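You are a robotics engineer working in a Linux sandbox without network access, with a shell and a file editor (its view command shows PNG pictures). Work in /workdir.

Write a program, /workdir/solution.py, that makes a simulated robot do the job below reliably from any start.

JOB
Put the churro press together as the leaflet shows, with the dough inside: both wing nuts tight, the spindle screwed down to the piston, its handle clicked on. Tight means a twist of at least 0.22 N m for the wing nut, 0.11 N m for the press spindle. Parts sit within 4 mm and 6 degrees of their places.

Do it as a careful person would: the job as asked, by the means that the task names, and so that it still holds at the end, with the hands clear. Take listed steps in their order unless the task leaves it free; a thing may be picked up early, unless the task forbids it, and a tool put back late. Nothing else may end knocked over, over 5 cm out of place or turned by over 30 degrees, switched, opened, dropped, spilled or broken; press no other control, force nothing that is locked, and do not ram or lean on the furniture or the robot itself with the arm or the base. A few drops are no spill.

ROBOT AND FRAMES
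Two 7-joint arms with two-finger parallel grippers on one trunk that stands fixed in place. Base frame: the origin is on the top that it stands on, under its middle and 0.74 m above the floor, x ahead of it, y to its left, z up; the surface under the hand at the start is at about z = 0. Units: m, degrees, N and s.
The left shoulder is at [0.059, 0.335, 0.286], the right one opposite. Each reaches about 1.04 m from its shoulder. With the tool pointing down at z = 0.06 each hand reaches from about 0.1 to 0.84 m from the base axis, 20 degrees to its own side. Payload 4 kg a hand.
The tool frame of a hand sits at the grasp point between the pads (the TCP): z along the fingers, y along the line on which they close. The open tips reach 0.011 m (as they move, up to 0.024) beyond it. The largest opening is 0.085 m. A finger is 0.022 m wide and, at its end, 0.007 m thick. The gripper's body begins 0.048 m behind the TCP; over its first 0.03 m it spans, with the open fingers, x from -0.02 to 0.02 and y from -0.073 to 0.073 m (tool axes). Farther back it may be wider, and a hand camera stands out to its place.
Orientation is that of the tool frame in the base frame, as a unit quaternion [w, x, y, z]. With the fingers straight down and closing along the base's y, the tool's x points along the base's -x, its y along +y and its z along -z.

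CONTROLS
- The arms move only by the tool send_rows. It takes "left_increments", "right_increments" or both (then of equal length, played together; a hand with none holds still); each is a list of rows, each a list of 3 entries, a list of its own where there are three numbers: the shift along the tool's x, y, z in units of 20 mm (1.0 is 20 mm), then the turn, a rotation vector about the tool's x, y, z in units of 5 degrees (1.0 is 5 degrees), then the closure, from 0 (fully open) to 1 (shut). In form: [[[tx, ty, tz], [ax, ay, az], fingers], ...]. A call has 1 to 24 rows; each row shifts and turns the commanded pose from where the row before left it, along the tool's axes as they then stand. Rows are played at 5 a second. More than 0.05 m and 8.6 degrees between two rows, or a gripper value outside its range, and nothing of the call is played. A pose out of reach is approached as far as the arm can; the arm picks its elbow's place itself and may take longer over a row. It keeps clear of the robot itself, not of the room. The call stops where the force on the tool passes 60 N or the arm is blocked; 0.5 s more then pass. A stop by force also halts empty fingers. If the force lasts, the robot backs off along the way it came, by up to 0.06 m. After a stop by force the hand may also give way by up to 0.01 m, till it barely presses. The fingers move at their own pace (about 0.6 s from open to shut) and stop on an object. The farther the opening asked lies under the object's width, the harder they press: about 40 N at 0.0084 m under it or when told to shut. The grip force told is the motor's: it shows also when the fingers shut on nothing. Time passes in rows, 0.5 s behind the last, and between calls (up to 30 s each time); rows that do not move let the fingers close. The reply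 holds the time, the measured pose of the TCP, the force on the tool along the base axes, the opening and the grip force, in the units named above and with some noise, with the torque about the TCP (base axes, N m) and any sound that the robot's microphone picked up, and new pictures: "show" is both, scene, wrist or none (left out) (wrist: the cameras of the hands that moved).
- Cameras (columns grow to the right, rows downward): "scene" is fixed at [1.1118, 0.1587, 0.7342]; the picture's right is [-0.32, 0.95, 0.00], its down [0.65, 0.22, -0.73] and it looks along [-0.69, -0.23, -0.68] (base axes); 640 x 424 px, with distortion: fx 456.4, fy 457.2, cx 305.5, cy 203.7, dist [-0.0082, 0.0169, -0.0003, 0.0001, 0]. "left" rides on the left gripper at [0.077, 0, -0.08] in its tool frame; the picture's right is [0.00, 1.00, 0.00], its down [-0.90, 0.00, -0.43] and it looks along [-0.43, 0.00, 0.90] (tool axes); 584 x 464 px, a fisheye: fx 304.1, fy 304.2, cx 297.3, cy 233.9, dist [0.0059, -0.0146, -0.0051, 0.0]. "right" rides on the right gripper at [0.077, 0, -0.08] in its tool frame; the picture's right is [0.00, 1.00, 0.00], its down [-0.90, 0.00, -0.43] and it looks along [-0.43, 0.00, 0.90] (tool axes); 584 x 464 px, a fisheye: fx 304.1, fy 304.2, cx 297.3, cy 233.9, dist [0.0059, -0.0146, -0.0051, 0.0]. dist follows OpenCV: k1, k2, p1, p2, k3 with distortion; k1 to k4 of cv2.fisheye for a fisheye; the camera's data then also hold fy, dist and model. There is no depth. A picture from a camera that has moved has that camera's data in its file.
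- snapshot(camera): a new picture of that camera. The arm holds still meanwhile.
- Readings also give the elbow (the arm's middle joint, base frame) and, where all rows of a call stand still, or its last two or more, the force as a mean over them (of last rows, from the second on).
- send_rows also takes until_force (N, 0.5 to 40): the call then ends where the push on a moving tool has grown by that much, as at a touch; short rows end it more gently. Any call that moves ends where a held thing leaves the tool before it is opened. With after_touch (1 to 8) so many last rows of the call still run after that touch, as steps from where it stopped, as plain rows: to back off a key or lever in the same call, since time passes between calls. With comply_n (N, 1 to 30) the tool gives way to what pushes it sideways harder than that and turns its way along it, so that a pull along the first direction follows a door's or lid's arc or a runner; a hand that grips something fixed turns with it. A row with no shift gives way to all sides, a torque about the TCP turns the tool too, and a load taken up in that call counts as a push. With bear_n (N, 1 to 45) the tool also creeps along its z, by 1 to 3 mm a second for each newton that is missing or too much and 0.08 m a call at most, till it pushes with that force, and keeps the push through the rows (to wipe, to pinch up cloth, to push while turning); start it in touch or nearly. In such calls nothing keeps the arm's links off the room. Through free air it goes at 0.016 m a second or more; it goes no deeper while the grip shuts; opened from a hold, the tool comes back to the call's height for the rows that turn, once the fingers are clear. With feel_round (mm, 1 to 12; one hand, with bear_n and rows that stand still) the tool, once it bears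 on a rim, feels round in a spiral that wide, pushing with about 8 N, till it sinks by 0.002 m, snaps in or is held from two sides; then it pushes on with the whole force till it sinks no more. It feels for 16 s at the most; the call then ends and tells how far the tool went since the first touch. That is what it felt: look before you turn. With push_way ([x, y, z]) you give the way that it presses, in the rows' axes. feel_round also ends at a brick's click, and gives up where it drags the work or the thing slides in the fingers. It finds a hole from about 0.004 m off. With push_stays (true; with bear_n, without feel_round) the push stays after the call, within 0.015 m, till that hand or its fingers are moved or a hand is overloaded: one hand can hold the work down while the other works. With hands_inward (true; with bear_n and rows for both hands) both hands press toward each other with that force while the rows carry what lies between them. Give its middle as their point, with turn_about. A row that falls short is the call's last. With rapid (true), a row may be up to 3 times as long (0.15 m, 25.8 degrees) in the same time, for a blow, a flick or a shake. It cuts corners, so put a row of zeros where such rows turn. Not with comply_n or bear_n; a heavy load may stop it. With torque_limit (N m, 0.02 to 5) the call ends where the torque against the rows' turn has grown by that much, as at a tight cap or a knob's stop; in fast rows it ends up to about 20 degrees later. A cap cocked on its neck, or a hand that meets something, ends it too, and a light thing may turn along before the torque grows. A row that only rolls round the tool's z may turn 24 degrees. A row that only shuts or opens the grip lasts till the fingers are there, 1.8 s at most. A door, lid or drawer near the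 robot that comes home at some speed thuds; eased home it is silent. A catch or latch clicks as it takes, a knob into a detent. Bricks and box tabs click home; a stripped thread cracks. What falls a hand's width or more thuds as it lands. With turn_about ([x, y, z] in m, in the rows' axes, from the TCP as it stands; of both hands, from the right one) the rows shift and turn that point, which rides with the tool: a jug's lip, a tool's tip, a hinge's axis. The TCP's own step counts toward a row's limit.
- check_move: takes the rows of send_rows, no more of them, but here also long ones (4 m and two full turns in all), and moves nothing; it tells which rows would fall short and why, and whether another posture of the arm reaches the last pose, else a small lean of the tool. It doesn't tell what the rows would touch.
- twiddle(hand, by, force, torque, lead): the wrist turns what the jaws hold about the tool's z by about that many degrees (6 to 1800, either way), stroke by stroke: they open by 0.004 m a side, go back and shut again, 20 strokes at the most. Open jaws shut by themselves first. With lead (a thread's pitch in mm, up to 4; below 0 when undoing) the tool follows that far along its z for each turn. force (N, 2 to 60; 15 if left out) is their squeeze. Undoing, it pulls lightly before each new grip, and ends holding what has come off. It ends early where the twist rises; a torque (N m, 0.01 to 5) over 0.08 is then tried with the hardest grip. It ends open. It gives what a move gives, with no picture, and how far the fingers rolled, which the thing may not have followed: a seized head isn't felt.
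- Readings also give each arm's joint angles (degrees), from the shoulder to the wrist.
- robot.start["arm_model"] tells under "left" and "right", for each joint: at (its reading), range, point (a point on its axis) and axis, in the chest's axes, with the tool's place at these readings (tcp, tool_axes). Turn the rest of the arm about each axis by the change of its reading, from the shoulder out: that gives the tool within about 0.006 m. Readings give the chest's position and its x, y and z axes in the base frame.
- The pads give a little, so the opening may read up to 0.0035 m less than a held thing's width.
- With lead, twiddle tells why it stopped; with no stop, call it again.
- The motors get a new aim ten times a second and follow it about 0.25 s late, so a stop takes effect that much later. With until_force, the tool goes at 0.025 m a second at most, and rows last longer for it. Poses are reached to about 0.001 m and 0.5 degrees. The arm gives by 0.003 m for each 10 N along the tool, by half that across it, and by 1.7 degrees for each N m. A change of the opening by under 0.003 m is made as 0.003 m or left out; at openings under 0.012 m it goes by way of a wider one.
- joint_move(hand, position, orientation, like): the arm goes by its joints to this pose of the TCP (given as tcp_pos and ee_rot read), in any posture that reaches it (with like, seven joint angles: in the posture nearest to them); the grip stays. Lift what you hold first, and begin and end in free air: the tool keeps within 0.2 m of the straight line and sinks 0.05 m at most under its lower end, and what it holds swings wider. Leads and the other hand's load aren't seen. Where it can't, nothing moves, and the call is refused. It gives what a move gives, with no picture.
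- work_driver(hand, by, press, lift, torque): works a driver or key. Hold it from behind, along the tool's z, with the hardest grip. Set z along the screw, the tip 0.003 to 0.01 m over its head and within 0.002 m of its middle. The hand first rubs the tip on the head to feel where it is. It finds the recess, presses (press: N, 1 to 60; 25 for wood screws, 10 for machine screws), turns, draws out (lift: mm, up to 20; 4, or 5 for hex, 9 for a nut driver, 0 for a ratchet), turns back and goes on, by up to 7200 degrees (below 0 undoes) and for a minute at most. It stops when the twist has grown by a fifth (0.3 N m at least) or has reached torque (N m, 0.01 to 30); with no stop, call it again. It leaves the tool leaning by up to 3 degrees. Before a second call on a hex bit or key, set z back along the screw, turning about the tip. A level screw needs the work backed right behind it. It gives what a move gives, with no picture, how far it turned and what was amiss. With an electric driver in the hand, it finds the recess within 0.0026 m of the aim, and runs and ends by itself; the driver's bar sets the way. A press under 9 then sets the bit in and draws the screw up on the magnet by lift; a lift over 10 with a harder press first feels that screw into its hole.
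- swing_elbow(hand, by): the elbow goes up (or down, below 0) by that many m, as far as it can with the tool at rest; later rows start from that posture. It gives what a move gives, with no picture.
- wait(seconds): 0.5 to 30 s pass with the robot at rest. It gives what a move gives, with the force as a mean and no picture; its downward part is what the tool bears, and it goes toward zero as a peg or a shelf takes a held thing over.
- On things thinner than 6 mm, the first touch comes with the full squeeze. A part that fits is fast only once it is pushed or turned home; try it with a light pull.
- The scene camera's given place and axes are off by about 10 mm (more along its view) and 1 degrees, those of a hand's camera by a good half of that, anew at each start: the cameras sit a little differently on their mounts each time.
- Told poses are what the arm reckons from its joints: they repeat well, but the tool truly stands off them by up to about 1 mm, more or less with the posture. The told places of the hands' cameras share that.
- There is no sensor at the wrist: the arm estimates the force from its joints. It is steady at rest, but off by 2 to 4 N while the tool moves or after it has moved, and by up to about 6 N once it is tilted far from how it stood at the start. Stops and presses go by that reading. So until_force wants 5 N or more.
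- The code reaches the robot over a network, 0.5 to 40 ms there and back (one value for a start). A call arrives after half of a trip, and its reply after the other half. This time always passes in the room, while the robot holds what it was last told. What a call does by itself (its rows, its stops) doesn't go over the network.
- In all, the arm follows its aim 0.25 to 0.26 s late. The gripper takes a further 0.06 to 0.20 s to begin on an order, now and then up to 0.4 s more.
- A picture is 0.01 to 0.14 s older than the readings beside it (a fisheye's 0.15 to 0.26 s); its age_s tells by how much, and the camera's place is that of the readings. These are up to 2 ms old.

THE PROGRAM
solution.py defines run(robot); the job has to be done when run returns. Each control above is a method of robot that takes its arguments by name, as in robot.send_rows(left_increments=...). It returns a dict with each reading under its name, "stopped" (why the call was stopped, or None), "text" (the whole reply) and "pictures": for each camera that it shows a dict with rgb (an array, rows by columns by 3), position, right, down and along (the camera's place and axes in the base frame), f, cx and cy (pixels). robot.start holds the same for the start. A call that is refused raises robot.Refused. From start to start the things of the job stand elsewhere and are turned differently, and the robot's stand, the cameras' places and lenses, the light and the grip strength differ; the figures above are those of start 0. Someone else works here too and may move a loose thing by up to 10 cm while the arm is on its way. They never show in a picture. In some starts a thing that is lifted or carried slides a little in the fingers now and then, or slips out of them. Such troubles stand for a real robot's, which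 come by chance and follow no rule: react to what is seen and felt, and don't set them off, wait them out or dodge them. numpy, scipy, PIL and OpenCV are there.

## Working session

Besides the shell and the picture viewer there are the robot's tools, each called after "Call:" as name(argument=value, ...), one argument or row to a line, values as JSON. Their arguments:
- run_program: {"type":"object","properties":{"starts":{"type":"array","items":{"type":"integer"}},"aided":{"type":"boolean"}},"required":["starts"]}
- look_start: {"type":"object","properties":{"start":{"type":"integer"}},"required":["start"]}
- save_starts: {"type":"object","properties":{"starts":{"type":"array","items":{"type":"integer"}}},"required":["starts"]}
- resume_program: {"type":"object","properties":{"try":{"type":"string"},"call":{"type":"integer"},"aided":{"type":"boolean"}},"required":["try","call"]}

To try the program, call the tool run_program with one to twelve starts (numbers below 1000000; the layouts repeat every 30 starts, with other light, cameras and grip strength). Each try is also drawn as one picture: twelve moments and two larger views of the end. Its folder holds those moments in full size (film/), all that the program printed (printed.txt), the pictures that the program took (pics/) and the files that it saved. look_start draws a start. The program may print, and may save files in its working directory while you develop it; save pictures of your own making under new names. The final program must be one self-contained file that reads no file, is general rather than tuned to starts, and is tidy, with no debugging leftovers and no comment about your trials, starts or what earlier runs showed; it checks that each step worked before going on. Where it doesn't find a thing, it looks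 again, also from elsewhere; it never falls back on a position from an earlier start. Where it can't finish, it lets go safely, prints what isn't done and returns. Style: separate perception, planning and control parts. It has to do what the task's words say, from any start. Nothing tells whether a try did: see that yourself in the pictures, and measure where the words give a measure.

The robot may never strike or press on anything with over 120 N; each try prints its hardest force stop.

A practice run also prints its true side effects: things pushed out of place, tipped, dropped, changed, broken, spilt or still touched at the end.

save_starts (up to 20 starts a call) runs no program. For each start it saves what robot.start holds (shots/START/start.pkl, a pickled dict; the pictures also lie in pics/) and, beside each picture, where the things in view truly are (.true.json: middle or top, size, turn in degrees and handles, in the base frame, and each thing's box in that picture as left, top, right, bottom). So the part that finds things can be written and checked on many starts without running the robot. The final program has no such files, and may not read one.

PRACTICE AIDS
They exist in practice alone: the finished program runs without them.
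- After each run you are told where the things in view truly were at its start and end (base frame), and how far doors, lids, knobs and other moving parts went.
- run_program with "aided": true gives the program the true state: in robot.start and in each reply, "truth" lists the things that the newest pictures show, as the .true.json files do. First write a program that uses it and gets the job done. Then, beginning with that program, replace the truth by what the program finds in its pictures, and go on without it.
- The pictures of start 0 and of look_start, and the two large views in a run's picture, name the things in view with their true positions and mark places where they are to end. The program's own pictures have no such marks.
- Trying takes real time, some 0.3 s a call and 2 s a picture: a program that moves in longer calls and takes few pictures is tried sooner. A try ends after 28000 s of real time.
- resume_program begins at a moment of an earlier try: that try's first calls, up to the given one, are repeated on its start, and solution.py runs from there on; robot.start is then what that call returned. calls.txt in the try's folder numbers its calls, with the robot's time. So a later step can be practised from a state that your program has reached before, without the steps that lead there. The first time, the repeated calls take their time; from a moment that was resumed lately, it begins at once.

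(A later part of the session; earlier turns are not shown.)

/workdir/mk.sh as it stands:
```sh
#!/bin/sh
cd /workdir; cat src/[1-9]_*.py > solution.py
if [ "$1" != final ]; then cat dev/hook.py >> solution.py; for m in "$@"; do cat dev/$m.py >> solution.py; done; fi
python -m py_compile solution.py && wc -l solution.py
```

```bash
cd /workdir && cat dev/hook.py dev/fast.py dev/inject.py dev/dd.py; ls dev runs | head -150; nproc; free -g
```

```text
# ---- development hook (not part of the final program) ----
import sys, pickle, time, traceback
_N={'churro press stand':STAND,'star nozzle':NOZZLE,'press barrel':BARREL,'churro dough plug':DOUGH,'press piston':PISTON,'press crossbar':CROSSBAR,'wing nut':NUT,'press spindle':SPINDLE,'press handle':HANDLE}
_NM={STAND:'stand',NOZZLE:'nozzle',BARREL:'barrel',DOUGH:'dough',PISTON:'piston',CROSSBAR:'crossbar',NUT:'nut',SPINDLE:'spindle',HANDLE:'handle'}
_S=dict(truth=[],n=0,fits=[],pics={},t=0)
_log=open('log.txt','w')
def _w(*a): print(*a,file=_log,flush=True)
def _where(k=3):
    fs=[f.name for f in traceback.extract_stack()[:-2] if f.name not in('<genexpr>','<listcomp>','<lambda>','_call','_fit','run','_run','<module>')]
    return '.'.join(fs[-k:])
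_call0=Link.call
def _call(self,control,**a):
    r=_call0(self,control,**a); _S['n']+=1
    if r.get('truth') is not None: _S['truth']=r['truth']
    side=a.get('hand') or a.get('camera') or ('left' if 'left_increments' in a else 'right'); l=self.readings
    if side=='scene' or control=='check_move': _w(_S['n'],control,side,r['text'][:200] if control=='check_move' else ''); return r
    T=frame(l[side+'_tcp_pos'],Rotation.from_quat(np.roll(l[side+'_ee_rot'],-1)).as_matrix())
    rows=a.get(side+'_increments'); opt=' '.join(f'{k}={v}' for k,v in a.items() if k in('until_force','bear_n','feel_round','torque_limit'))
    extra=' | '.join(x for x in r['text'].split('\n') if x.startswith('heard') or 'first touch' in x)
    if control!='snapshot':
        _w(f"{_S['n']} t{l['time_s']:.0f} {side[0].upper()} {_where()} {control if control!='send_rows' else len(rows)} {opt} p{(T[:3,3]*1e3).round(1).tolist()} y{yaw_of(T):.0f} J7 {l[side+'_joint angles'][6]:.0f} J3 {l[side+'_joint angles'][2]:.0f} e{l[side+'_elbow'][2]:.2f} F{l[side+'_contact_force']} T{l[side+'_torque'][2]} g{l[side+'_finger_gap']*1e3:.1f}/{l[side+'_grasp_force']}",(r['stopped'] or '')[:110],extra)
    else: _w(_S['n'],'snapshot',side,_where(2))
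    return r
Link.call=_call
_fit0=fit
def _fit(thing,view,others,slack):
    out=_fit0(thing,view,others,slack); w=_where(2); m=thing.model
    tr=[t for t in _S['truth'] if _N.get(t['name']) is m]; e=''; tp=None
    if tr:
        c=carry(out.pose,(0,0,m.height/2)); t=min(tr,key=lambda t:norm(c-t['centre'])); tp=t
        e=f"err{((c[:2]-t['centre'][:2])*1e3).round(1).tolist()} z{out.place[2]*1e3-t['foot_top_z'][0]*1e3:.1f} yaw{wrap(2*(heading(out.pose)-t['yaw']))/2 if not m.is_round else 0:.1f} ttilt{t['tilt']}"
    if 'search' not in w or out.worth>0.5:
        d=inv(thing.pose)@out.pose
        _w(f"      fit {w} {_NM[m]} q{out.worth:.2f} at{(out.place*1e3).round(1).tolist()} h{heading(out.pose):.1f} tilt{slant(out.pose):.1f} moved{(d[:3,3]*1e3).round(1).tolist()} {e}")
    key=id(view.picture['rgb'])
    if key not in _S['pics']: _S['pics'][key]=(_S['n'],view.picture)
    _S['fits'].append(dict(n=_S['pics'][key][0],where=w,model=_NM[m],guess=thing.pose,pose=out.pose,worth=out.worth,slack=slack,mount=view.camera.mount.copy(),white=view.camera.white,
        hand=view.hand and view.hand.pose,gap=view.hand and 2*view.hand.model.shapes[3].low[1],others=[(_NM[o.model],o.pose) for o in others],truth=tp))
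    return out
fit=_fit
_cal0=calibrate
def calibrate(camera,sightings,bench):
    s,q=_cal0(camera,sightings,bench); m=camera.mount
    _w('      CAL',(s.place*1e3).round(1),round(heading(s.pose),1),'q%.2f'%q,(m[:3,3]*1e3).round(1),(Rotation.from_matrix(m[:3,:3]).as_rotvec()*1e3).round(1)); return s,q
_plan0=Job.plan
def _plan(self,part,*a):
    p=_plan0(self,part,*a); _w(f'      PLAN {part.name} {p.side} lean {p.lean} yaw {p.yaw:.0f} way {p.way_round} cost {p.cost:.1f} at {(p.thing.place*1e3).round()}'); return p
Job.plan=_plan
_print=print
def print(*a,**k):
    if 'file' in k: return _print(*a,**k)
    _print(*a); _print('>>>>',*a,file=_log,flush=True)
_run0=run
def run(robot):
    t0=time.time()
    try: _run0(robot)
    except BaseException:
        _w(traceback.format_exc()); _print(traceback.format_exc()[-900:])
    pics={n:dict(p,rgb=cv2.imencode('.png',p['rgb'])[1]) for n,p in _S['pics'].values()}
    pickle.dump(dict(fits=_S['fits'],pics=pics),open('fits.pkl','wb')); _w('real',round(time.time()-t0))


# ---- fast mode: no screwing, no click ----
for _p in PARTS:
    if _p.pitch: object.__setattr__(_p,'seat',_p.release)
    if _p.model is HANDLE:
        for _k in ('entry','release','seat'): object.__setattr__(_p,_k,getattr(_p,_k)+10.3)
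def _screw(self,part): self.arm.let_go(open_gap(part))
Job.screw=_screw
Job.click=lambda self,part:None


# ---- practice only: opens the fingers at a given row of a carry ----
_play0=Arm.play
def _play(self,poses,**o):
    k=_S.get('drop')
    if k is None or not self.load or o: return _play0(self,poses,**o)
    if k>=len(poses): _S['drop']=k-len(poses); return _play0(self,poses,**o)
    _S['drop']=None; poses=poses[:k+3]
    while len(poses)>24: _play0(self,poses[:10]); poses=poses[10:]; k-=10
    rows=self.rows(poses); self.gap=min(FULL_GAP,self.reading('finger_gap')+0.02)
    for r in list(rows.values())[0][k:]: r[2]=float(np.clip(1-self.gap/FULL_GAP,0,1))
    self.link.call('send_rows',**rows); self.aim=poses[-1]; self.rest(3); _w('      DROP at',(poses[min(k,len(poses)-1)][:3,3]*1e3).round())
    raise Slipped('it was dropped for practice')
Arm.play=_play
import sys; sys.path.insert(0,'/workdir/dev')
from v import *
def unpng(p): return dict(p,rgb=cv2.imdecode(p['rgb'],1))
def wview(v):
    cam=Camera.__new__(Camera); cam.white=v['white']; cam.mount=v['mount']
    return View(unpng(v['pic']),cam,Thing(jaws(0.0852),v['hand']))
def drops(pre='025'):
    out=[]
    for p in sorted(glob.glob(f'/workdir/runs/{pre}_*/drops.pkl')):
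        for i,r in enumerate(pickle.load(open(p,'rb'))):
            r['id']=p.split('/')[3][9:]+':'+str(i); out.append(r)
    return out
def crop(view,c,half=0.05,size=240):
    px=view.project(np.array([c]))[0]; h=max(half*304/norm(view.eye-c),28); s=size/(2*h)
    M=np.array([[s,0,-(px[0]-h)*s],[0,s,-(px[1]-h)*s]])
    return cv2.warpAffine(np.clip(view.image**0.6*230,0,255).astype(np.uint8),M,(size,size),flags=cv2.INTER_CUBIC),M
if __name__=='__main__':
    ims=[]
    for r in sorted(drops(),key=lambda r:r['model']):
        if r['truth'] and r['truth']['tilt']>8 and len(r['views'])>1:
            im,_=crop(wview(r['views'][1]),r['truth']['centre'],0.65*max(r['truth']['size'])); cv2.putText(im,f"{r['id']} {r['model']} {r['truth']['tilt']}",(3,12),0,0.45,(255,255,0)); ims.append(im)
    save(ims,7)
dev:
P.py
base.py
cam.py
col.py
crop.py
data.py
dd.py
e1.py
e10.py
e11.py
e12.py
e13.py
e14.py
e15.py
e2.py
e3.py
e4.py
e5.py
e6.py
e7.py
e8.py
e9.py
fast.py
fc.py
fit0.py
g3.pkl
geo.py
hook.py
inject.py
ins.sh
lf.py
reach.py
refit.py
shape.py
show.py
slides.py
sp.py
stats.py
t1.py
t2.py
t3.py
t4.py
t5.py
t6.py
t7.py
tight.py
v.py
x1.py
x2.py
x3.py
x4.py

runs:
002_start1
004_start0
005_start3
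006_start3
007_start3
008_start3
009_start3
010_start3
011_start3
012_start3
013_start3
014_start3
015_start3
016_start3
017_start3
018_start3
019_start3
020_start16
020_start22
021_start3
022_start0
022_start10
022_start12
022_start16
022_start2
022_start20
022_start22
022_start25
022_start27
022_start4
022_start5
022_start8
023_start11
023_start13
023_start14
023_start15
023_start17
023_start18
023_start19
023_start21
023_start23
023_start6
023_start7
023_start9
024_start3
025_start1
025_start20
025_start24
025_start26
025_start28
025_start29
025_start3
025_start8
026_start16
026_start20
026_start3
026_start8
027_start3
2
               total        used        free      shared  buff/cache   available
Mem:               3           0           3           0           0           3
Swap:              0           0           0
```

```bash
cd /workdir && ./mk.sh
```

```text
1501 solution.py
```

Call:
run_program(
  starts=[31,33,37,39,41,44,48,54,56,58,59,45],
)

```text
start 31: the program ran to its end; ended at 704 s after 457 calls; force stops 0; side effects: none; picture: runs/028_start31/film.png
truly, at the start (base frame, m): churro press stand middle [0.512, -0.048, 0.103], turned -52.0 degrees; star nozzle middle [0.375, -0.191, 0.014], turned 45.0 degrees; press barrel middle [0.187, -0.166, 0.048], turned 45.0 degrees; churro dough plug middle [0.293, -0.272, 0.027], turned 45.0 degrees; press piston middle [0.269, -0.085, 0.028], turned 45.0 degrees; press crossbar middle [0.631, 0.157, 0.011], turned 42.0 degrees; wing nut middle [0.661, 0.07, 0.014], turned 42.0 degrees; wing nut middle [0.736, 0.136, 0.014], turned 42.0 degrees; press spindle middle [0.642, 0.287, 0.04], turned 42.0 degrees; press handle middle [0.563, 0.211, 0.014], turned 42.0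 degrees; leaflet middle [0.291, 0.269, 0.133], turned 41.0 degrees; churro press tray middle [0.279, -0.18, 0.006], turned 45.0 degrees; churro press tray middle [0.643, 0.181, 0.013], turned 42.0 degrees
truly, at the end (base frame, m): churro press stand middle [0.512, -0.046, 0.103], turned -50.0 degrees; press barrel middle [0.512, -0.045, 0.111], turned 25.0 degrees; press piston middle [0.511, -0.045, 0.152], turned 55.0 degrees; press crossbar middle [0.511, -0.046, 0.185], turned -50.0 degrees; wing nut middle [0.547, -0.088, 0.202], turned -42.0 degrees; wing nut middle [0.477, -0.003, 0.202], turned -79.0 degrees; press spindle middle [0.511, -0.046, 0.212], turned 66.0 degrees; press handle middle [0.511, -0.046, 0.246], turned -50.0 degrees; leaflet middle [0.291, 0.269, 0.133], turned 41.0 degrees
nozzle: done
barrel: done
dough: done
piston: done
crossbar: done
first wing nut: done
second wing nut: done
spindle: done
handle: done

start 33: the program ran to its end; ended at 696 s after 422 calls; force stops 0; side effects: none; picture: runs/028_start33/film.png
truly, at the start (base frame, m): churro press stand middle [0.541, 0.035, 0.103], turned 96.0 degrees; star nozzle middle [0.6, -0.17, 0.014], turned 90.0 degrees; press barrel middle [0.45, -0.285, 0.048], turned 90.0 degrees; churro dough plug middle [0.6, -0.285, 0.027], turned 90.0 degrees; press piston middle [0.45, -0.17, 0.028], turned 90.0 degrees; press crossbar middle [0.54, 0.256, 0.011], turned 88.0 degrees; wing nut middle [0.624, 0.219, 0.014], turned 88.0 degrees; wing nut middle [0.627, 0.319, 0.014], turned 88.0 degrees; press spindle middle [0.453, 0.354, 0.04], turned 88.0 degrees; press handle middle [0.455, 0.243, 0.014], turned 88.0 degrees; leaflet middle [0.226,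 -0.044, 0.133], turned 90.0 degrees; churro press tray middle [0.525, -0.23, 0.006], turned 90.0 degrees; churro press tray middle [0.531, 0.281, 0.013], turned 88.0 degrees
truly, at the end (base frame, m): churro press stand middle [0.542, 0.035, 0.103], turned 96.0 degrees; press barrel middle [0.543, 0.035, 0.111], turned 114.0 degrees; press piston middle [0.544, 0.035, 0.152], turned 95.0 degrees; press crossbar middle [0.543, 0.034, 0.185], turned 95.0 degrees; wing nut middle [0.547, -0.02, 0.202], turned 99.0 degrees; wing nut middle [0.537, 0.09, 0.202], turned 108.0 degrees; press spindle middle [0.543, 0.034, 0.212], turned 123.0 degrees; press handle middle [0.543, 0.034, 0.246], turned 95.0 degrees; salad spinner lid middle [0.355, 0.805, 0.255], turned to -0.0 degrees (shut 0.0, open 105.0); salad spinner crank middle [0.35, 0.859, 0.306], turned to -0.0 degrees (shut 0.0, open 360.0); salad spinner basket middle [0.35, 0.805, 0.169], turned to -0.0 degrees (shut 0.0, open 360.0); salad spinner middle [0.341, 0.805, 0.187], turned 90.0 degrees; measuring jug middle [0.134, 0.836, 0.195], turned 110.0 degrees
truly, parts that move: salad spinner basket turns from 0 (shut) to 360 (open) degrees: -0 at the start, -0 to -0 on the way, -0 at the end; salad spinner lid turns from 0 (shut) to 105 (open) degrees: -0 at the start, -0 to -0 on the way, -0 at the end; salad spinner crank turns from 0 (shut) to 360 (open) degrees: -0 at the start, -0 to -0 on the way, -0 at the end
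nozzle: it slipped out of the fingers
nozzle: done
barrel: done
dough: it is not where it was
dough: done
piston: done
crossbar: done
first wing nut: done
second wing nut: done
spindle: done
handle: done

start 37: the program ran to its end; ended at 118 s after 49 calls; force stops 0; side effects: none; picture: runs/028_start37/film.png
truly, at the start (base frame, m): churro press stand middle [0.519, -0.057, 0.103], turned 165.0 degrees; star nozzle middle [0.375, -0.191, 0.014], turned 45.0 degrees; press barrel middle [0.187, -0.166, 0.048], turned 45.0 degrees; churro dough plug middle [0.293, -0.272, 0.027], turned 45.0 degrees; press piston middle [0.269, -0.085, 0.028], turned 45.0 degrees; press crossbar middle [0.624, 0.168, 0.011], turned 44.0 degrees; wing nut middle [0.659, 0.083, 0.014], turned 44.0 degrees; wing nut middle [0.73, 0.153, 0.014], turned 44.0 degrees; press spindle middle [0.629, 0.299, 0.04], turned 44.0 degrees; press handle middle [0.554, 0.218, 0.014], turned 44.0 degrees; leaflet middle [0.231, 0.224, 0.133], turned 40.0 degrees; churro press tray middle [0.635, 0.192, 0.013], turned 44.0 degrees; churro press tray middle [0.279, -0.18, 0.006], turned 45.0 degrees
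truly, at the end (base frame, m): churro press stand middle [0.519, -0.056, 0.103], turned 166.0 degrees; star nozzle middle [0.48, -0.116, 0.025], turned -73.0 degrees; press barrel middle [0.187, -0.166, 0.048], turned 45.0 degrees; churro dough plug middle [0.293, -0.272, 0.027], turned 45.0 degrees; press piston middle [0.269, -0.085, 0.028], turned 45.0 degrees; press crossbar middle [0.624, 0.168, 0.011], turned 44.0 degrees; wing nut middle [0.659, 0.083, 0.014], turned 44.0 degrees; wing nut middle [0.73, 0.153, 0.014], turned 44.0 degrees; press spindle middle [0.629, 0.299, 0.04], turned 44.0 degrees; press handle middle [0.554, 0.218, 0.014], turned 44.0 degrees; leaflet middle [0.231, 0.224, 0.133], turned 40.0 degrees
nozzle: it slipped out of the fingers
Giving up: the nozzle is nowhere to be seen. Not done: nozzle, barrel, dough, piston, crossbar, first wing nut, second wing nut, spindle, handle

start 39: the program ran to its end; ended at 726 s after 436 calls; force stops 0; side effects: none; picture: runs/028_start39/film.png
truly, at the start (base frame, m): churro press stand middle [0.531, -0.061, 0.103], turned 135.0 degrees; star nozzle middle [0.375, -0.191, 0.014], turned 45.0 degrees; press barrel middle [0.187, -0.166, 0.048], turned 45.0 degrees; churro dough plug middle [0.293, -0.272, 0.027], turned 45.0 degrees; press piston middle [0.269, -0.085, 0.028], turned 45.0 degrees; press crossbar middle [0.643, 0.16, 0.011], turned 37.0 degrees; wing nut middle [0.666, 0.071, 0.014], turned 37.0 degrees; wing nut middle [0.746, 0.131, 0.014], turned 37.0 degrees; press spindle middle [0.666, 0.289, 0.04], turned 37.0 degrees; press handle middle [0.58, 0.219, 0.014], turned 37.0 degrees; leaflet middle [0.243, 0.231, 0.133], turned 48.0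 degrees; churro press tray middle [0.279, -0.18, 0.006], turned 45.0 degrees; churro press tray middle [0.657, 0.183, 0.013], turned 37.0 degrees
truly, at the end (base frame, m): churro press stand middle [0.531, -0.061, 0.103], turned 136.0 degrees; press barrel middle [0.531, -0.061, 0.111], turned 16.0 degrees; press piston middle [0.531, -0.061, 0.152], turned 32.0 degrees; press crossbar middle [0.531, -0.061, 0.185], turned -44.0 degrees; wing nut middle [0.571, -0.099, 0.202], turned -68.0 degrees; wing nut middle [0.492, -0.023, 0.202], turned -96.0 degrees; press spindle middle [0.531, -0.061, 0.212], turned -52.0 degrees; press handle middle [0.531, -0.061, 0.246], turned -44.0 degrees; leaflet middle [0.243, 0.231, 0.133], turned 48.0 degrees
truly, parts that move: salad spinner basket turns from 0 (shut) to 360 (open) degrees: -0 at the start, -0 to -0 on the way, -0 at the end
nozzle: done
barrel: done
dough: done
piston: done
crossbar: done
first wing nut: done
second wing nut: done
spindle: done
handle: done

start 41: the program ran to its end; ended at 656 s after 393 calls; force stops 0; side effects: none; picture: runs/028_start41/film.png
truly, at the start (base frame, m): churro press stand middle [0.501, -0.038, 0.103], turned -31.0 degrees; star nozzle middle [0.375, -0.191, 0.014], turned 45.0 degrees; press barrel middle [0.187, -0.166, 0.048], turned 45.0 degrees; churro dough plug middle [0.293, -0.272, 0.027], turned 45.0 degrees; press piston middle [0.269, -0.085, 0.028], turned 45.0 degrees; press crossbar middle [0.629, 0.155, 0.011], turned 45.0 degrees; wing nut middle [0.665, 0.071, 0.014], turned 45.0 degrees; wing nut middle [0.735, 0.141, 0.014], turned 45.0 degrees; press spindle middle [0.633, 0.286, 0.04], turned 45.0 degrees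; press handle middle [0.559, 0.205, 0.014], turned 45.0 degrees; leaflet middle [0.227, 0.208, 0.133], turned 46.0 degrees; churro press tray middle [0.64, 0.18, 0.013], turned 45.0 degrees; churro press tray middle [0.279, -0.18, 0.006], turned 45.0 degrees
truly, at the end (base frame, m): churro press stand middle [0.501, -0.038, 0.103], turned -31.0 degrees; press barrel middle [0.501, -0.038, 0.111], turned 109.0 degrees; press piston middle [0.501, -0.038, 0.152], turned 44.0 degrees; press crossbar middle [0.5, -0.038, 0.185], turned -31.0 degrees; wing nut middle [0.548, -0.066, 0.202], turned -72.0 degrees; wing nut middle [0.454, -0.01, 0.202], turned -56.0 degrees; press spindle middle [0.5, -0.038, 0.212], turned 59.0 degrees; press handle middle [0.5, -0.038, 0.246], turned -30.0 degrees
nozzle: done
barrel: done
dough: done
piston: done
crossbar: done
first wing nut: done
second wing nut: done
spindle: done
handle: done

start 44: the program ran to its end; ended at 649 s after 389 calls; force stops 0; side effects: none; picture: runs/028_start44/film.png
truly, at the start (base frame, m): churro press stand middle [0.477, -0.03, 0.103], turned 42.0 degrees; star nozzle middle [0.375, -0.191, 0.014], turned 45.0 degrees; press barrel middle [0.187, -0.166, 0.048], turned 45.0 degrees; churro dough plug middle [0.293, -0.272, 0.027], turned 45.0 degrees; press piston middle [0.269, -0.085, 0.028], turned 45.0 degrees; press crossbar middle [0.631, 0.138, 0.011], turned 42.0 degrees; wing nut middle [0.663, 0.051, 0.014], turned 42.0 degrees; wing nut middle [0.736, 0.119, 0.014], turned 42.0 degrees; press spindle middle [0.64, 0.268, 0.04], turned 42.0 degrees; press handle middle [0.563, 0.19, 0.014], turned 42.0 degrees; leaflet middle [0.231, 0.208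, 0.133], turned 43.0 degrees; churro press tray middle [0.643, 0.162, 0.013], turned 42.0 degrees; churro press tray middle [0.279, -0.18, 0.006], turned 45.0 degrees
truly, at the end (base frame, m): churro press stand middle [0.476, -0.029, 0.103], turned 41.0 degrees; press barrel middle [0.477, -0.03, 0.111], turned 70.0 degrees; press piston middle [0.478, -0.03, 0.152], turned 56.0 degrees; press crossbar middle [0.477, -0.03, 0.185], turned 41.0 degrees; wing nut middle [0.517, 0.007, 0.202], turned -63.0 degrees; wing nut middle [0.435, -0.066, 0.202], turned -9.0 degrees; press spindle middle [0.477, -0.03, 0.212], turned 39.0 degrees; press handle middle [0.477, -0.03, 0.246], turned 42.0 degrees
nozzle: done
barrel: done
dough: done
piston: done
crossbar: done
first wing nut: done
second wing nut: done
spindle: done
handle: done

start 48: the program ran to its end; ended at 496 s after 310 calls; force stops 0; side effects: none; picture: runs/028_start48/film.png
truly, at the start (base frame, m): churro press stand middle [0.452, 0.077, 0.103], turned 132.0 degrees; star nozzle middle [0.615, -0.05, 0.014], turned 135.0 degrees; press barrel middle [0.59, -0.237, 0.048], turned 135.0 degrees; churro dough plug middle [0.696, -0.131, 0.027], turned 135.0 degrees; press piston middle [0.509, -0.156, 0.028], turned 135.0 degrees; press crossbar middle [0.273, 0.22, 0.011], turned 133.0 degrees; wing nut middle [0.359, 0.252, 0.014], turned 133.0 degrees; wing nut middle [0.291, 0.325, 0.014], turned 133.0 degrees; press spindle middle [0.143, 0.228, 0.04], turned 133.0 degrees; press handle middle [0.221, 0.151, 0.014], turned 133.0 degrees; leaflet middle [0.285, -0.257, 0.133], turned 138.0 degrees; churro press tray middle [0.249, 0.231, 0.013], turned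 133.0 degrees; churro press tray middle [0.605, -0.145, 0.006], turned 135.0 degrees
truly, at the end (base frame, m): churro press stand middle [0.452, 0.077, 0.103], turned 132.0 degrees; star nozzle middle [0.453, 0.077, 0.073], turned -153.0 degrees; press barrel middle [0.453, 0.077, 0.111], turned 161.0 degrees; churro dough plug middle [0.451, 0.078, 0.106], turned 141.0 degrees; press piston middle [0.453, 0.078, 0.152], turned 146.0 degrees; press crossbar middle [0.453, 0.077, 0.185], turned 132.0 degrees; wing nut middle [0.489, 0.036, 0.202], turned 18.0 degrees; wing nut middle [0.415, 0.118, 0.202], turned -14.0 degrees; press spindle middle [0.143, 0.228, 0.04], turned 133.0 degrees; press handle middle [0.221, 0.151, 0.014], turned 133.0 degrees; burger press plunger middle [-0.021, 0.643, 0.302], slid to -0.0 (shut 0.0, open 0.085); leaflet middle [0.285, -0.257, 0.133], turned 138.0 degrees
truly, parts that move: burger press plunger slides from 0 (shut) to 85 (open) mm: -0 at the start, -0 to -0 on the way, -0 at the end
nozzle: done
barrel: done
dough: done
piston: done
crossbar: done
first wing nut: done
second wing nut: done
spindle: the right hand fell short by 102 mm and 0 degrees
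spindle: the right hand fell short by 108 mm and 0 degrees
spindle: the right hand fell short by 106 mm and 0 degrees
spindle: the right hand fell short by 106 mm and 0 degrees
spindle: the right hand fell short by 107 mm and 0 degrees
Giving up: the spindle could not be fitted. Not done: spindle, handle

start 54: the program ran to its end; ended at 658 s after 397 calls; force stops 0; side effects: none; picture: runs/028_start54/film.png
truly, at the start (base frame, m): churro press stand middle [0.481, -0.023, 0.103], turned 43.0 degrees; star nozzle middle [0.375, -0.191, 0.014], turned 45.0 degrees; press barrel middle [0.187, -0.166, 0.048], turned 45.0 degrees; churro dough plug middle [0.293, -0.272, 0.027], turned 45.0 degrees; press piston middle [0.269, -0.085, 0.028], turned 45.0 degrees; press crossbar middle [0.647, 0.155, 0.011], turned 40.0 degrees; wing nut middle [0.675, 0.067, 0.014], turned 40.0 degrees; wing nut middle [0.751, 0.132, 0.014], turned 40.0 degrees; press spindle middle [0.661, 0.285, 0.04], turned 40.0 degrees; press handle middle [0.58, 0.21, 0.014], turned 40.0 degrees; leaflet middle [0.253, 0.22, 0.133], turned 46.0 degrees; churro press tray middle [0.279, -0.18, 0.006], turned 45.0 degrees; churro press tray middle [0.659, 0.178, 0.013], turned 40.0 degrees
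truly, at the end (base frame, m): churro press stand middle [0.48, -0.022, 0.103], turned 44.0 degrees; press barrel middle [0.48, -0.021, 0.111], turned 72.0 degrees; press piston middle [0.479, -0.021, 0.152], turned 105.0 degrees; press crossbar middle [0.479, -0.021, 0.185], turned 44.0 degrees; wing nut middle [0.52, 0.016, 0.202], turned -74.0 degrees; wing nut middle [0.44, -0.06, 0.202], turned -7.0 degrees; press spindle middle [0.479, -0.021, 0.212], turned 24.0 degrees; press handle middle [0.479, -0.021, 0.246], turned 44.0 degrees
nozzle: done
barrel: done
dough: done
piston: it is not where it was
piston: done
crossbar: done
first wing nut: done
second wing nut: done
spindle: done
handle: done

start 56: the program ran to its end; ended at 657 s after 400 calls; force stops 0; side effects: none; picture: runs/028_start56/film.png
truly, at the start (base frame, m): churro press stand middle [0.441, -0.034, 0.103], turned 47.0 degrees; star nozzle middle [0.339, -0.226, 0.014], turned 45.0 degrees; press barrel middle [0.152, -0.202, 0.048], turned 45.0 degrees; churro dough plug middle [0.258, -0.308, 0.027], turned 45.0 degrees; press piston middle [0.233, -0.12, 0.028], turned 45.0 degrees; press crossbar middle [0.594, 0.12, 0.011], turned 45.0 degrees; wing nut middle [0.629, 0.035, 0.014], turned 45.0 degrees; wing nut middle [0.7, 0.106, 0.014], turned 45.0 degrees; press spindle middle [0.598, 0.251, 0.04], turned 45.0 degrees; press handle middle [0.523, 0.17, 0.014], turned 45.0 degrees; leaflet middle [0.224, 0.19, 0.133], turned 45.0 degrees; churro press tray middle [0.605, 0.145, 0.013], turned 45.0 degrees; churro press tray middle [0.244, -0.216, 0.006], turned 45.0 degrees
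truly, at the end (base frame, m): churro press stand middle [0.44, -0.034, 0.103], turned 46.0 degrees; press barrel middle [0.441, -0.035, 0.111], turned 31.0 degrees; press piston middle [0.442, -0.035, 0.152], turned 137.0 degrees; press crossbar middle [0.441, -0.035, 0.185], turned -134.0 degrees; wing nut middle [0.478, 0.006, 0.202], turned 103.0 degrees; wing nut middle [0.402, -0.074, 0.202], turned -69.0 degrees; press spindle middle [0.441, -0.035, 0.212], turned 61.0 degrees; press handle middle [0.441, -0.035, 0.246], turned -134.0 degrees
nozzle: done
barrel: done
dough: done
piston: done
crossbar: done
first wing nut: done
second wing nut: it slipped out of the fingers
second wing nut: done
spindle: done
handle: done

start 58: the program ran to its end; ended at 644 s after 388 calls; force stops 0; side effects: none; picture: runs/028_start58/film.png
truly, at the start (base frame, m): churro press stand middle [0.51, -0.04, 0.103], turned 49.0 degrees; star nozzle middle [0.375, -0.191, 0.014], turned 45.0 degrees; press barrel middle [0.187, -0.166, 0.048], turned 45.0 degrees; churro dough plug middle [0.293, -0.272, 0.027], turned 45.0 degrees; press piston middle [0.269, -0.085, 0.028], turned 45.0 degrees; press crossbar middle [0.629, 0.155, 0.011], turned 45.0 degrees; wing nut middle [0.665, 0.071, 0.014], turned 45.0 degrees; wing nut middle [0.735, 0.141, 0.014], turned 45.0 degrees; press spindle middle [0.633, 0.286, 0.04], turned 45.0 degrees; press handle middle [0.559, 0.205, 0.014], turned 45.0 degrees; leaflet middle [0.23, 0.224, 0.133], turned 52.0 degrees; churro press tray middle [0.279, -0.18, 0.006], turned 45.0 degrees; churro press tray middle [0.64, 0.18, 0.013], turned 45.0 degrees
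truly, at the end (base frame, m): churro press stand middle [0.509, -0.039, 0.103], turned 49.0 degrees; star nozzle middle [0.509, -0.039, 0.073], turned 123.0 degrees; press barrel middle [0.508, -0.039, 0.111], turned 78.0 degrees; press piston middle [0.508, -0.039, 0.152], turned -42.0 degrees; press crossbar middle [0.508, -0.038, 0.185], turned 49.0 degrees; wing nut middle [0.545, 0.002, 0.202], turned -53.0 degrees; wing nut middle [0.473, -0.08, 0.202], turned 19.0 degrees; press spindle middle [0.508, -0.038, 0.212], turned 18.0 degrees; press handle middle [0.508, -0.038, 0.246], turned 49.0 degrees; leaflet middle [0.23, 0.224, 0.133], turned 52.0 degrees
nozzle: done
barrel: done
dough: done
piston: done
crossbar: done
first wing nut: done
second wing nut: done
spindle: done
handle: done

start 59: the program ran to its end; ended at 656 s after 398 calls; force stops 0; side effects: none; picture: runs/028_start59/film.png
truly, at the start (base frame, m): churro press stand middle [0.525, 0.025, 0.103], turned 90.0 degrees; star nozzle middle [0.6, -0.17, 0.014], turned 90.0 degrees; press barrel middle [0.45, -0.285, 0.048], turned 90.0 degrees; churro dough plug middle [0.6, -0.285, 0.027], turned 90.0 degrees; press piston middle [0.45, -0.17, 0.028], turned 90.0 degrees; press crossbar middle [0.559, 0.254, 0.011], turned 85.0 degrees; wing nut middle [0.641, 0.212, 0.014], turned 85.0 degrees; wing nut middle [0.65, 0.311, 0.014], turned 85.0 degrees; press spindle middle [0.478, 0.357, 0.04], turned 85.0 degrees; press handle middle [0.473, 0.247, 0.014], turned 85.0 degrees; churro press tray middle [0.525, -0.23, 0.006], turned 90.0 degrees; churro press tray middle [0.552, 0.28, 0.013], turned 85.0 degrees; leaflet middle [0.205, -0.05, 0.133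], turned 83.0 degrees
truly, at the end (base frame, m): churro press stand middle [0.525, 0.025, 0.103], turned 90.0 degrees; press barrel middle [0.526, 0.025, 0.111], turned 106.0 degrees; press piston middle [0.526, 0.026, 0.152], turned 90.0 degrees; press crossbar middle [0.525, 0.024, 0.185], turned 90.0 degrees; wing nut middle [0.525, 0.08, 0.202], turned 107.0 degrees; wing nut middle [0.525, -0.03, 0.202], turned 105.0 degrees; press spindle middle [0.525, 0.024, 0.212], turned 115.0 degrees; press handle middle [0.525, 0.024, 0.246], turned 90.0 degrees; salad spinner lid middle [0.355, 0.805, 0.255], turned to -0.0 degrees (shut 0.0, open 105.0); salad spinner crank middle [0.35, 0.859, 0.306], turned to -0.0 degrees (shut 0.0, open 360.0); small glass middle [0.12, 0.75, 0.17], turned 90.0 degrees; salad spinner basket middle [0.35, 0.805, 0.169], turned to -0.0 degrees (shut 0.0, open 360.0); salad spinner middle [0.341, 0.805, 0.187], turned 90.0 degrees; measuring jug middle [0.133, 0.836, 0.195], turned 110.0 degrees
truly, parts that move: salad spinner lid turns from 0 (shut) to 105 (open) degrees: -0 at the start, -0 to -0 on the way, -0 at the end; salad spinner crank turns from 0 (shut) to 360 (open) degrees: -0 at the start, -0 to -0 on the way, -0 at the end; salad spinner basket turns from 0 (shut) to 360 (open) degrees: -0 at the start, -0 to -0 on the way, -0 at the end
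nozzle: done
barrel: done
dough: done
piston: done
crossbar: done
first wing nut: done
second wing nut: done
spindle: done
handle: done

start 45: the program ran to its end; ended at 731 s after 428 calls; force stops 0; side effects: none; picture: runs/028_start45/film.png
truly, at the start (base frame, m): churro press stand middle [0.555, 0.02, 0.103], turned 90.0 degrees; star nozzle middle [0.6, -0.17, 0.014], turned 90.0 degrees; press barrel middle [0.45, -0.285, 0.048], turned 90.0 degrees; churro dough plug middle [0.6, -0.285, 0.027], turned 90.0 degrees; press piston middle [0.45, -0.17, 0.028], turned 90.0 degrees; press crossbar middle [0.547, 0.246, 0.011], turned 92.0 degrees; wing nut middle [0.633, 0.214, 0.014], turned 92.0 degrees; wing nut middle [0.63, 0.314, 0.014], turned 92.0 degrees; press spindle middle [0.454, 0.339, 0.04], turned 92.0 degrees; press handle middle [0.462, 0.229, 0.014], turned 92.0 degrees; churro press tray middle [0.536, 0.271, 0.013], turned 92.0 degrees; churro press tray middle [0.525, -0.23, 0.006], turned 90.0 degrees; leaflet middle [0.217, -0.038, 0.133], turned 92.0 degrees
truly, at the end (base frame, m): churro press stand middle [0.556, 0.019, 0.103], turned 89.0 degrees; press barrel middle [0.557, 0.02, 0.111], turned 105.0 degrees; press piston middle [0.558, 0.02, 0.152], turned 90.0 degrees; press crossbar middle [0.557, 0.019, 0.185], turned 89.0 degrees; wing nut middle [0.556, 0.074, 0.202], turned 107.0 degrees; wing nut middle [0.555, -0.036, 0.202], turned 110.0 degrees; press spindle middle [0.557, 0.019, 0.212], turned 120.0 degrees; press handle middle [0.557, 0.019, 0.246], turned -91.0 degrees; salad spinner lid middle [0.355, 0.805, 0.255], turned to -0.0 degrees (shut 0.0, open 105.0); salad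 spinner crank middle [0.35, 0.859, 0.306], turned to -0.0 degrees (shut 0.0, open 360.0); small glass middle [0.12, 0.75, 0.17], turned 90.0 degrees; salad spinner basket middle [0.35, 0.805, 0.169], turned to -0.0 degrees (shut 0.0, open 360.0); salad spinner middle [0.341, 0.805, 0.187], turned 90.0 degrees; measuring jug middle [0.133, 0.836, 0.195], turned 110.0 degrees
truly, parts that move: salad spinner basket turns from 0 (shut) to 360 (open) degrees: -0 at the start, -0 to -0 on the way, -0 at the end; salad spinner lid turns from 0 (shut) to 105 (open) degrees: -0 at the start, -0 to -0 on the way, -0 at the end; salad spinner crank turns from 0 (shut) to 360 (open) degrees: -0 at the start, -0 to -0 on the way, -0 at the end
nozzle: it slipped out of the fingers
nozzle: done
barrel: done
dough: done
piston: done
crossbar: done
first wing nut: done
second wing nut: done
spindle: done
handle: it slipped out of the fingers
handle: done
```

```bash
cd /workdir && grep -n "second wing nut: done" runs/028_start48/log.txt; awk '/second wing nut: done/{f=1} f' runs/028_start48/log.txt | cut -c1-260 | head -40
```

```text
452:>>>> second wing nut: done
>>>> second wing nut: done
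      PLAN spindle right lean 0 yaw 210 way 270 cost 0.0 at [142. 229.   4.]
289 t472 R travel.follow.play 16  p[142.2, 228.6, 251.8] y-150 J7 -74 J3 -52 e0.58 F[2.0, -0.6, -0.7] T-0.03 g53.6/0.1  
>>>> spindle: the right hand fell short by 102 mm and 0 degrees
290 t472 R let_go.set_fingers.play 1  p[142.6, 228.4, 251.7] y-150 J7 -74 J3 -52 e0.58 F[2.0, -0.6, -0.8] T-0.03 g53.6/0.0  
291 t474 R recover.rise.play 4  p[142.7, 228.3, 302.4] y-150 J7 -71 J3 -52 e0.59 F[0.0, 0.1, -1.6] T-0.09 g53.6/0.0  
292 t474 R recover.rise.go_by_joints joint_move  p[142.7, 228.2, 302.0] y-150 J7 -71 J3 -52 e0.59 F[-0.3, 0.1, -1.5] T-0.09 g53.6/0.0  
      PLAN spindle right lean 0 yaw 210 way 270 cost 0.0 at [142. 229.   4.]
293 t476 R travel.follow.play 6  p[142.3, 228.3, 257.9] y-150 J7 -73 J3 -51 e0.58 F[1.5, 0.1, 0.8] T0.13 g53.6/0.1  
>>>> spindle: the right hand fell short by 108 mm and 0 degrees
294 t476 R let_go.set_fingers.play 1  p[142.2, 228.3, 258.1] y-150 J7 -73 J3 -51 e0.58 F[1.4, 0.1, 0.7] T0.13 g53.6/0.2  
295 t478 R recover.rise.play 4  p[142.6, 227.6, 308.5] y-150 J7 -70 J3 -50 e0.59 F[-0.2, 0.7, -2.0] T0.01 g53.6/0.0  
296 t478 R recover.rise.go_by_joints joint_move  p[142.6, 227.7, 308.2] y-150 J7 -70 J3 -50 e0.59 F[0.0, 0.7, -2.0] T0.0 g53.6/0.0  
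      PLAN spindle right lean 0 yaw 210 way 270 cost 0.0 at [142. 229.   4.]
297 t480 R travel.follow.play 6  p[142.4, 228.1, 256.3] y-150 J7 -72 J3 -49 e0.58 F[0.2, 1.4, -0.3] T0.05 g53.6/0.1  
>>>> spindle: the right hand fell short by 106 mm and 0 degrees
298 t480 R let_go.set_fingers.play 1  p[142.3, 228.0, 256.3] y-150 J7 -72 J3 -49 e0.59 F[-0.2, 1.1, -0.4] T0.04 g53.6/0.1  
299 t482 R recover.rise.play 4  p[142.7, 227.6, 306.8] y-150 J7 -70 J3 -49 e0.59 F[-0.3, -2.4, -1.8] T0.02 g53.6/0.1  
300 t482 R recover.rise.go_by_joints joint_move  p[142.8, 227.8, 306.2] y-150 J7 -70 J3 -49 e0.59 F[-0.3, -2.3, -1.8] T0.02 g53.6/0.0  
      PLAN spindle right lean 0 yaw 210 way 270 cost 0.0 at [142. 229.   4.]
301 t483 R travel.follow.play 6  p[142.8, 227.4, 256.3] y-150 J7 -72 J3 -50 e0.59 F[-0.8, 1.0, -0.2] T0.01 g53.6/0.1  
>>>> spindle: the right hand fell short by 106 mm and 0 degrees
302 t484 R let_go.set_fingers.play 1  p[142.8, 227.4, 256.6] y-150 J7 -72 J3 -50 e0.58 F[-1.0, 0.9, -0.2] T0.0 g53.6/0.1  
303 t485 R recover.rise.play 4  p[142.9, 227.6, 306.8] y-150 J7 -70 J3 -50 e0.59 F[0.3, -0.5, -1.5] T-0.02 g53.6/0.0  
304 t486 R recover.rise.go_by_joints joint_move  p[142.9, 227.6, 306.7] y-150 J7 -70 J3 -50 e0.59 F[0.3, -0.4, -1.5] T-0.02 g53.6/0.0  
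      PLAN spindle right lean 0 yaw 210 way 270 cost 0.0 at [142. 229.   4.]
305 t487 R travel.follow.play 6  p[142.6, 228.1, 257.1] y-150 J7 -72 J3 -50 e0.59 F[0.6, -0.4, 0.9] T0.1 g53.6/0.0  
>>>> spindle: the right hand fell short by 107 mm and 0 degrees
306 t488 R let_go.set_fingers.play 1  p[142.7, 228.1, 256.9] y-150 J7 -72 J3 -50 e0.59 F[0.6, -0.9, 1.1] T0.11 g53.6/0.1  
307 t489 R recover.rise.play 4  p[142.4, 227.7, 306.4] y-150 J7 -70 J3 -49 e0.59 F[1.0, -1.6, -1.2] T0.0 g53.6/0.0  
308 t490 R recover.rise.go_by_joints joint_move  p[142.6, 227.7, 306.4] y-150 J7 -70 J3 -49 e0.59 F[0.8, -1.5, -1.1] T0.01 g53.6/0.1  
>>>> Giving up: the spindle could not be fitted. Not done: spindle, handle
309 t496 R travel.follow.play 24  p[269.0, -510.6, 420.3] y140 J7 -3 J3 22 e0.70 F[0.2, 0.6, -1.8] T0.11 g85.3/0.1  
310 t496 R travel.follow.play 1  p[269.1, -510.3, 420.3] y140 J7 -3 J3 22 e0.70 F[0.3, 0.6, -1.5] T0.11 g85.3/0.0  
real 1329
```

```bash
cd /workdir && for s in 33 37 56 45; do echo == $s; grep -B3 -A3 ">>>>.*slipped" runs/028_start$s/log.txt | cut -c1-330; done
```

```text
== 33
      fit take.see_load nozzle q0.95 at[599.7, -171.8, 3.8] h-165.0 tilt0.1 moved[-0.2, 0.3, -0.0] 
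      fit take.see_load nozzle q0.95 at[599.7, -171.8, 3.8] h-165.0 tilt0.1 moved[-0.2, 0.4, -0.0] 
26 t57 R travel.follow.play 15  p[598.2, -172.2, 150.0] y-165 J7 -9 J3 -16 e0.60 F[0.2, -0.8, -0.2] T0.1 g0.0/25.6 stopped in row 4 (right hand): the held thing left the tool; the commanded pose is now the measured one 
>>>> nozzle: it slipped out of the fingers
27 t58 R let_go.set_fingers.play 1  p[598.5, -172.2, 149.9] y-165 J7 -9 J3 -16 e0.60 F[0.0, -0.9, 0.0] T0.09 g69.6/0.1  
28 t60 R recover.rise.play 4  p[598.5, -172.4, 200.7] y-165 J7 -8 J3 -16 e0.61 F[1.1, -0.1, -1.9] T-0.07 g69.6/0.0  
29 t61 R recover.rise.go_by_joints joint_move  p[598.3, -172.2, 200.0] y-165 J7 -8 J3 -16 e0.61 F[1.1, -0.1, -1.8] T-0.06 g69.6/0.2  
== 37
      fit take.see_load nozzle q0.90 at[373.5, -191.4, 4.1] h90.0 tilt0.0 moved[0.3, 0.6, 0.4] 
      fit take.see_load nozzle q0.91 at[373.5, -191.7, 4.5] h90.0 tilt0.1 moved[0.0, 0.6, 0.9] 
25 t59 L travel.follow.play 14  p[490.1, -84.4, 262.7] y114 J7 16 J3 -15 e0.59 F[-1.0, -1.2, -0.2] T-0.02 g0.0/32.4 stopped in row 11 (left hand): the held thing left the tool; the commanded pose is now the measured one heard: thud
>>>> nozzle: it slipped out of the fingers
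26 t61 L let_go.set_fingers.play 1  p[490.2, -84.6, 262.4] y114 J7 16 J3 -15 e0.59 F[-0.9, -1.1, -0.3] T-0.02 g69.2/0.1  
27 t62 L recover.rise.play 4  p[490.4, -84.5, 312.8] y114 J7 17 J3 -15 e0.59 F[1.3, -1.8, -0.5] T-0.08 g69.2/0.0  
28 t63 L recover.rise.go_by_joints joint_move  p[490.4, -84.4, 312.8] y114 J7 17 J3 -15 e0.59 F[1.2, -1.7, -0.2] T-0.08 g69.2/0.0  
== 56
      fit take.see_load nut q0.62 at[699.5, 103.3, 3.4] h-135.3 tilt0.0 moved[0.8, 0.4, 0.2] 
      fit take.see_load nut q0.71 at[701.0, 105.3, 6.6] h-135.3 tilt1.2 moved[-1.7, 0.0, 3.4] 
209 t335 L travel.follow.play 20  p[699.6, 104.0, 175.9] y-135 J7 -61 J3 12 e0.50 F[0.4, 2.0, 0.0] T0.14 g0.0/28.3 stopped in row 4 (left hand): the held thing left the tool; the commanded pose is now the measured one 
>>>> second wing nut: it slipped out of the fingers
210 t336 L let_go.set_fingers.play 1  p[699.6, 104.0, 175.9] y-135 J7 -61 J3 12 e0.50 F[0.4, 2.0, -0.1] T0.14 g40.0/0.0  
211 t338 L recover.rise.play 4  p[700.1, 104.6, 225.5] y-135 J7 -62 J3 12 e0.49 F[0.7, 0.8, -2.1] T0.14 g40.0/0.0  
212 t338 L recover.rise.go_by_joints joint_move  p[700.1, 104.6, 225.8] y-135 J7 -62 J3 12 e0.49 F[0.8, 0.7, -1.9] T0.15 g40.0/0.1  
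== 45
      fit take.see_load nozzle q0.90 at[599.4, -170.8, 3.9] h-165.0 tilt0.1 moved[0.1, 0.1, 0.1] 
      fit take.see_load nozzle q0.90 at[599.5, -170.9, 4.0] h-165.0 tilt0.8 moved[-0.0, 0.2, 0.3] 
26 t58 R travel.follow.play 14  p[599.5, -171.1, 170.2] y-165 J7 -10 J3 -18 e0.60 F[0.4, 1.7, -0.5] T-0.07 g0.0/31.3 stopped in row 4 (right hand): the held thing left the tool; the commanded pose is now the measured one 
>>>> nozzle: it slipped out of the fingers
27 t60 R let_go.set_fingers.play 1  p[599.4, -170.9, 169.8] y-165 J7 -10 J3 -18 e0.60 F[0.0, 1.2, -0.6] T-0.05 g69.2/0.1  
28 t61 R recover.rise.play 4  p[599.3, -171.6, 220.4] y-165 J7 -9 J3 -18 e0.61 F[-0.2, 0.1, -0.7] T-0.16 g69.2/0.0  
29 t62 R recover.rise.go_by_joints joint_move  p[599.5, -171.6, 219.9] y-165 J7 -9 J3 -18 e0.61 F[-0.3, 0.1, -0.8] T-0.13 g69.2/0.2  
--
      fit take.see_load handle q0.87 at[463.3, 227.7, 3.9] h91.3 tilt0.1 moved[-0.2, -0.9, 0.0] 
      fit take.see_load handle q0.86 at[463.5, 227.9, 3.6] h91.3 tilt0.8 moved[0.1, -1.1, -0.2] 
392 t680 L travel.follow.play 16  p[462.8, 228.0, 174.4] y91 J7 83 J3 17 e0.67 F[-0.5, -0.2, -1.4] T0.04 g0.0/31.7 stopped in row 4 (left hand): the held thing left the tool; the commanded pose is now the measured one 
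>>>> handle: it slipped out of the fingers
393 t681 L let_go.set_fingers.play 1  p[462.7, 228.1, 174.2] y91 J7 83 J3 17 e0.67 F[-0.9, 0.0, -1.2] T0.06 g47.6/0.1  
394 t682 L recover.rise.play 4  p[462.8, 227.8, 225.3] y91 J7 81 J3 18 e0.68 F[-0.3, -0.7, -1.9] T-0.04 g47.6/0.1  
395 t683 L recover.rise.go_by_joints joint_move  p[462.7, 227.9, 225.6] y91 J7 81 J3 17 e0.68 F[-0.8, 0.5, -3.6] T-0.08 g47.6/0.1  
```

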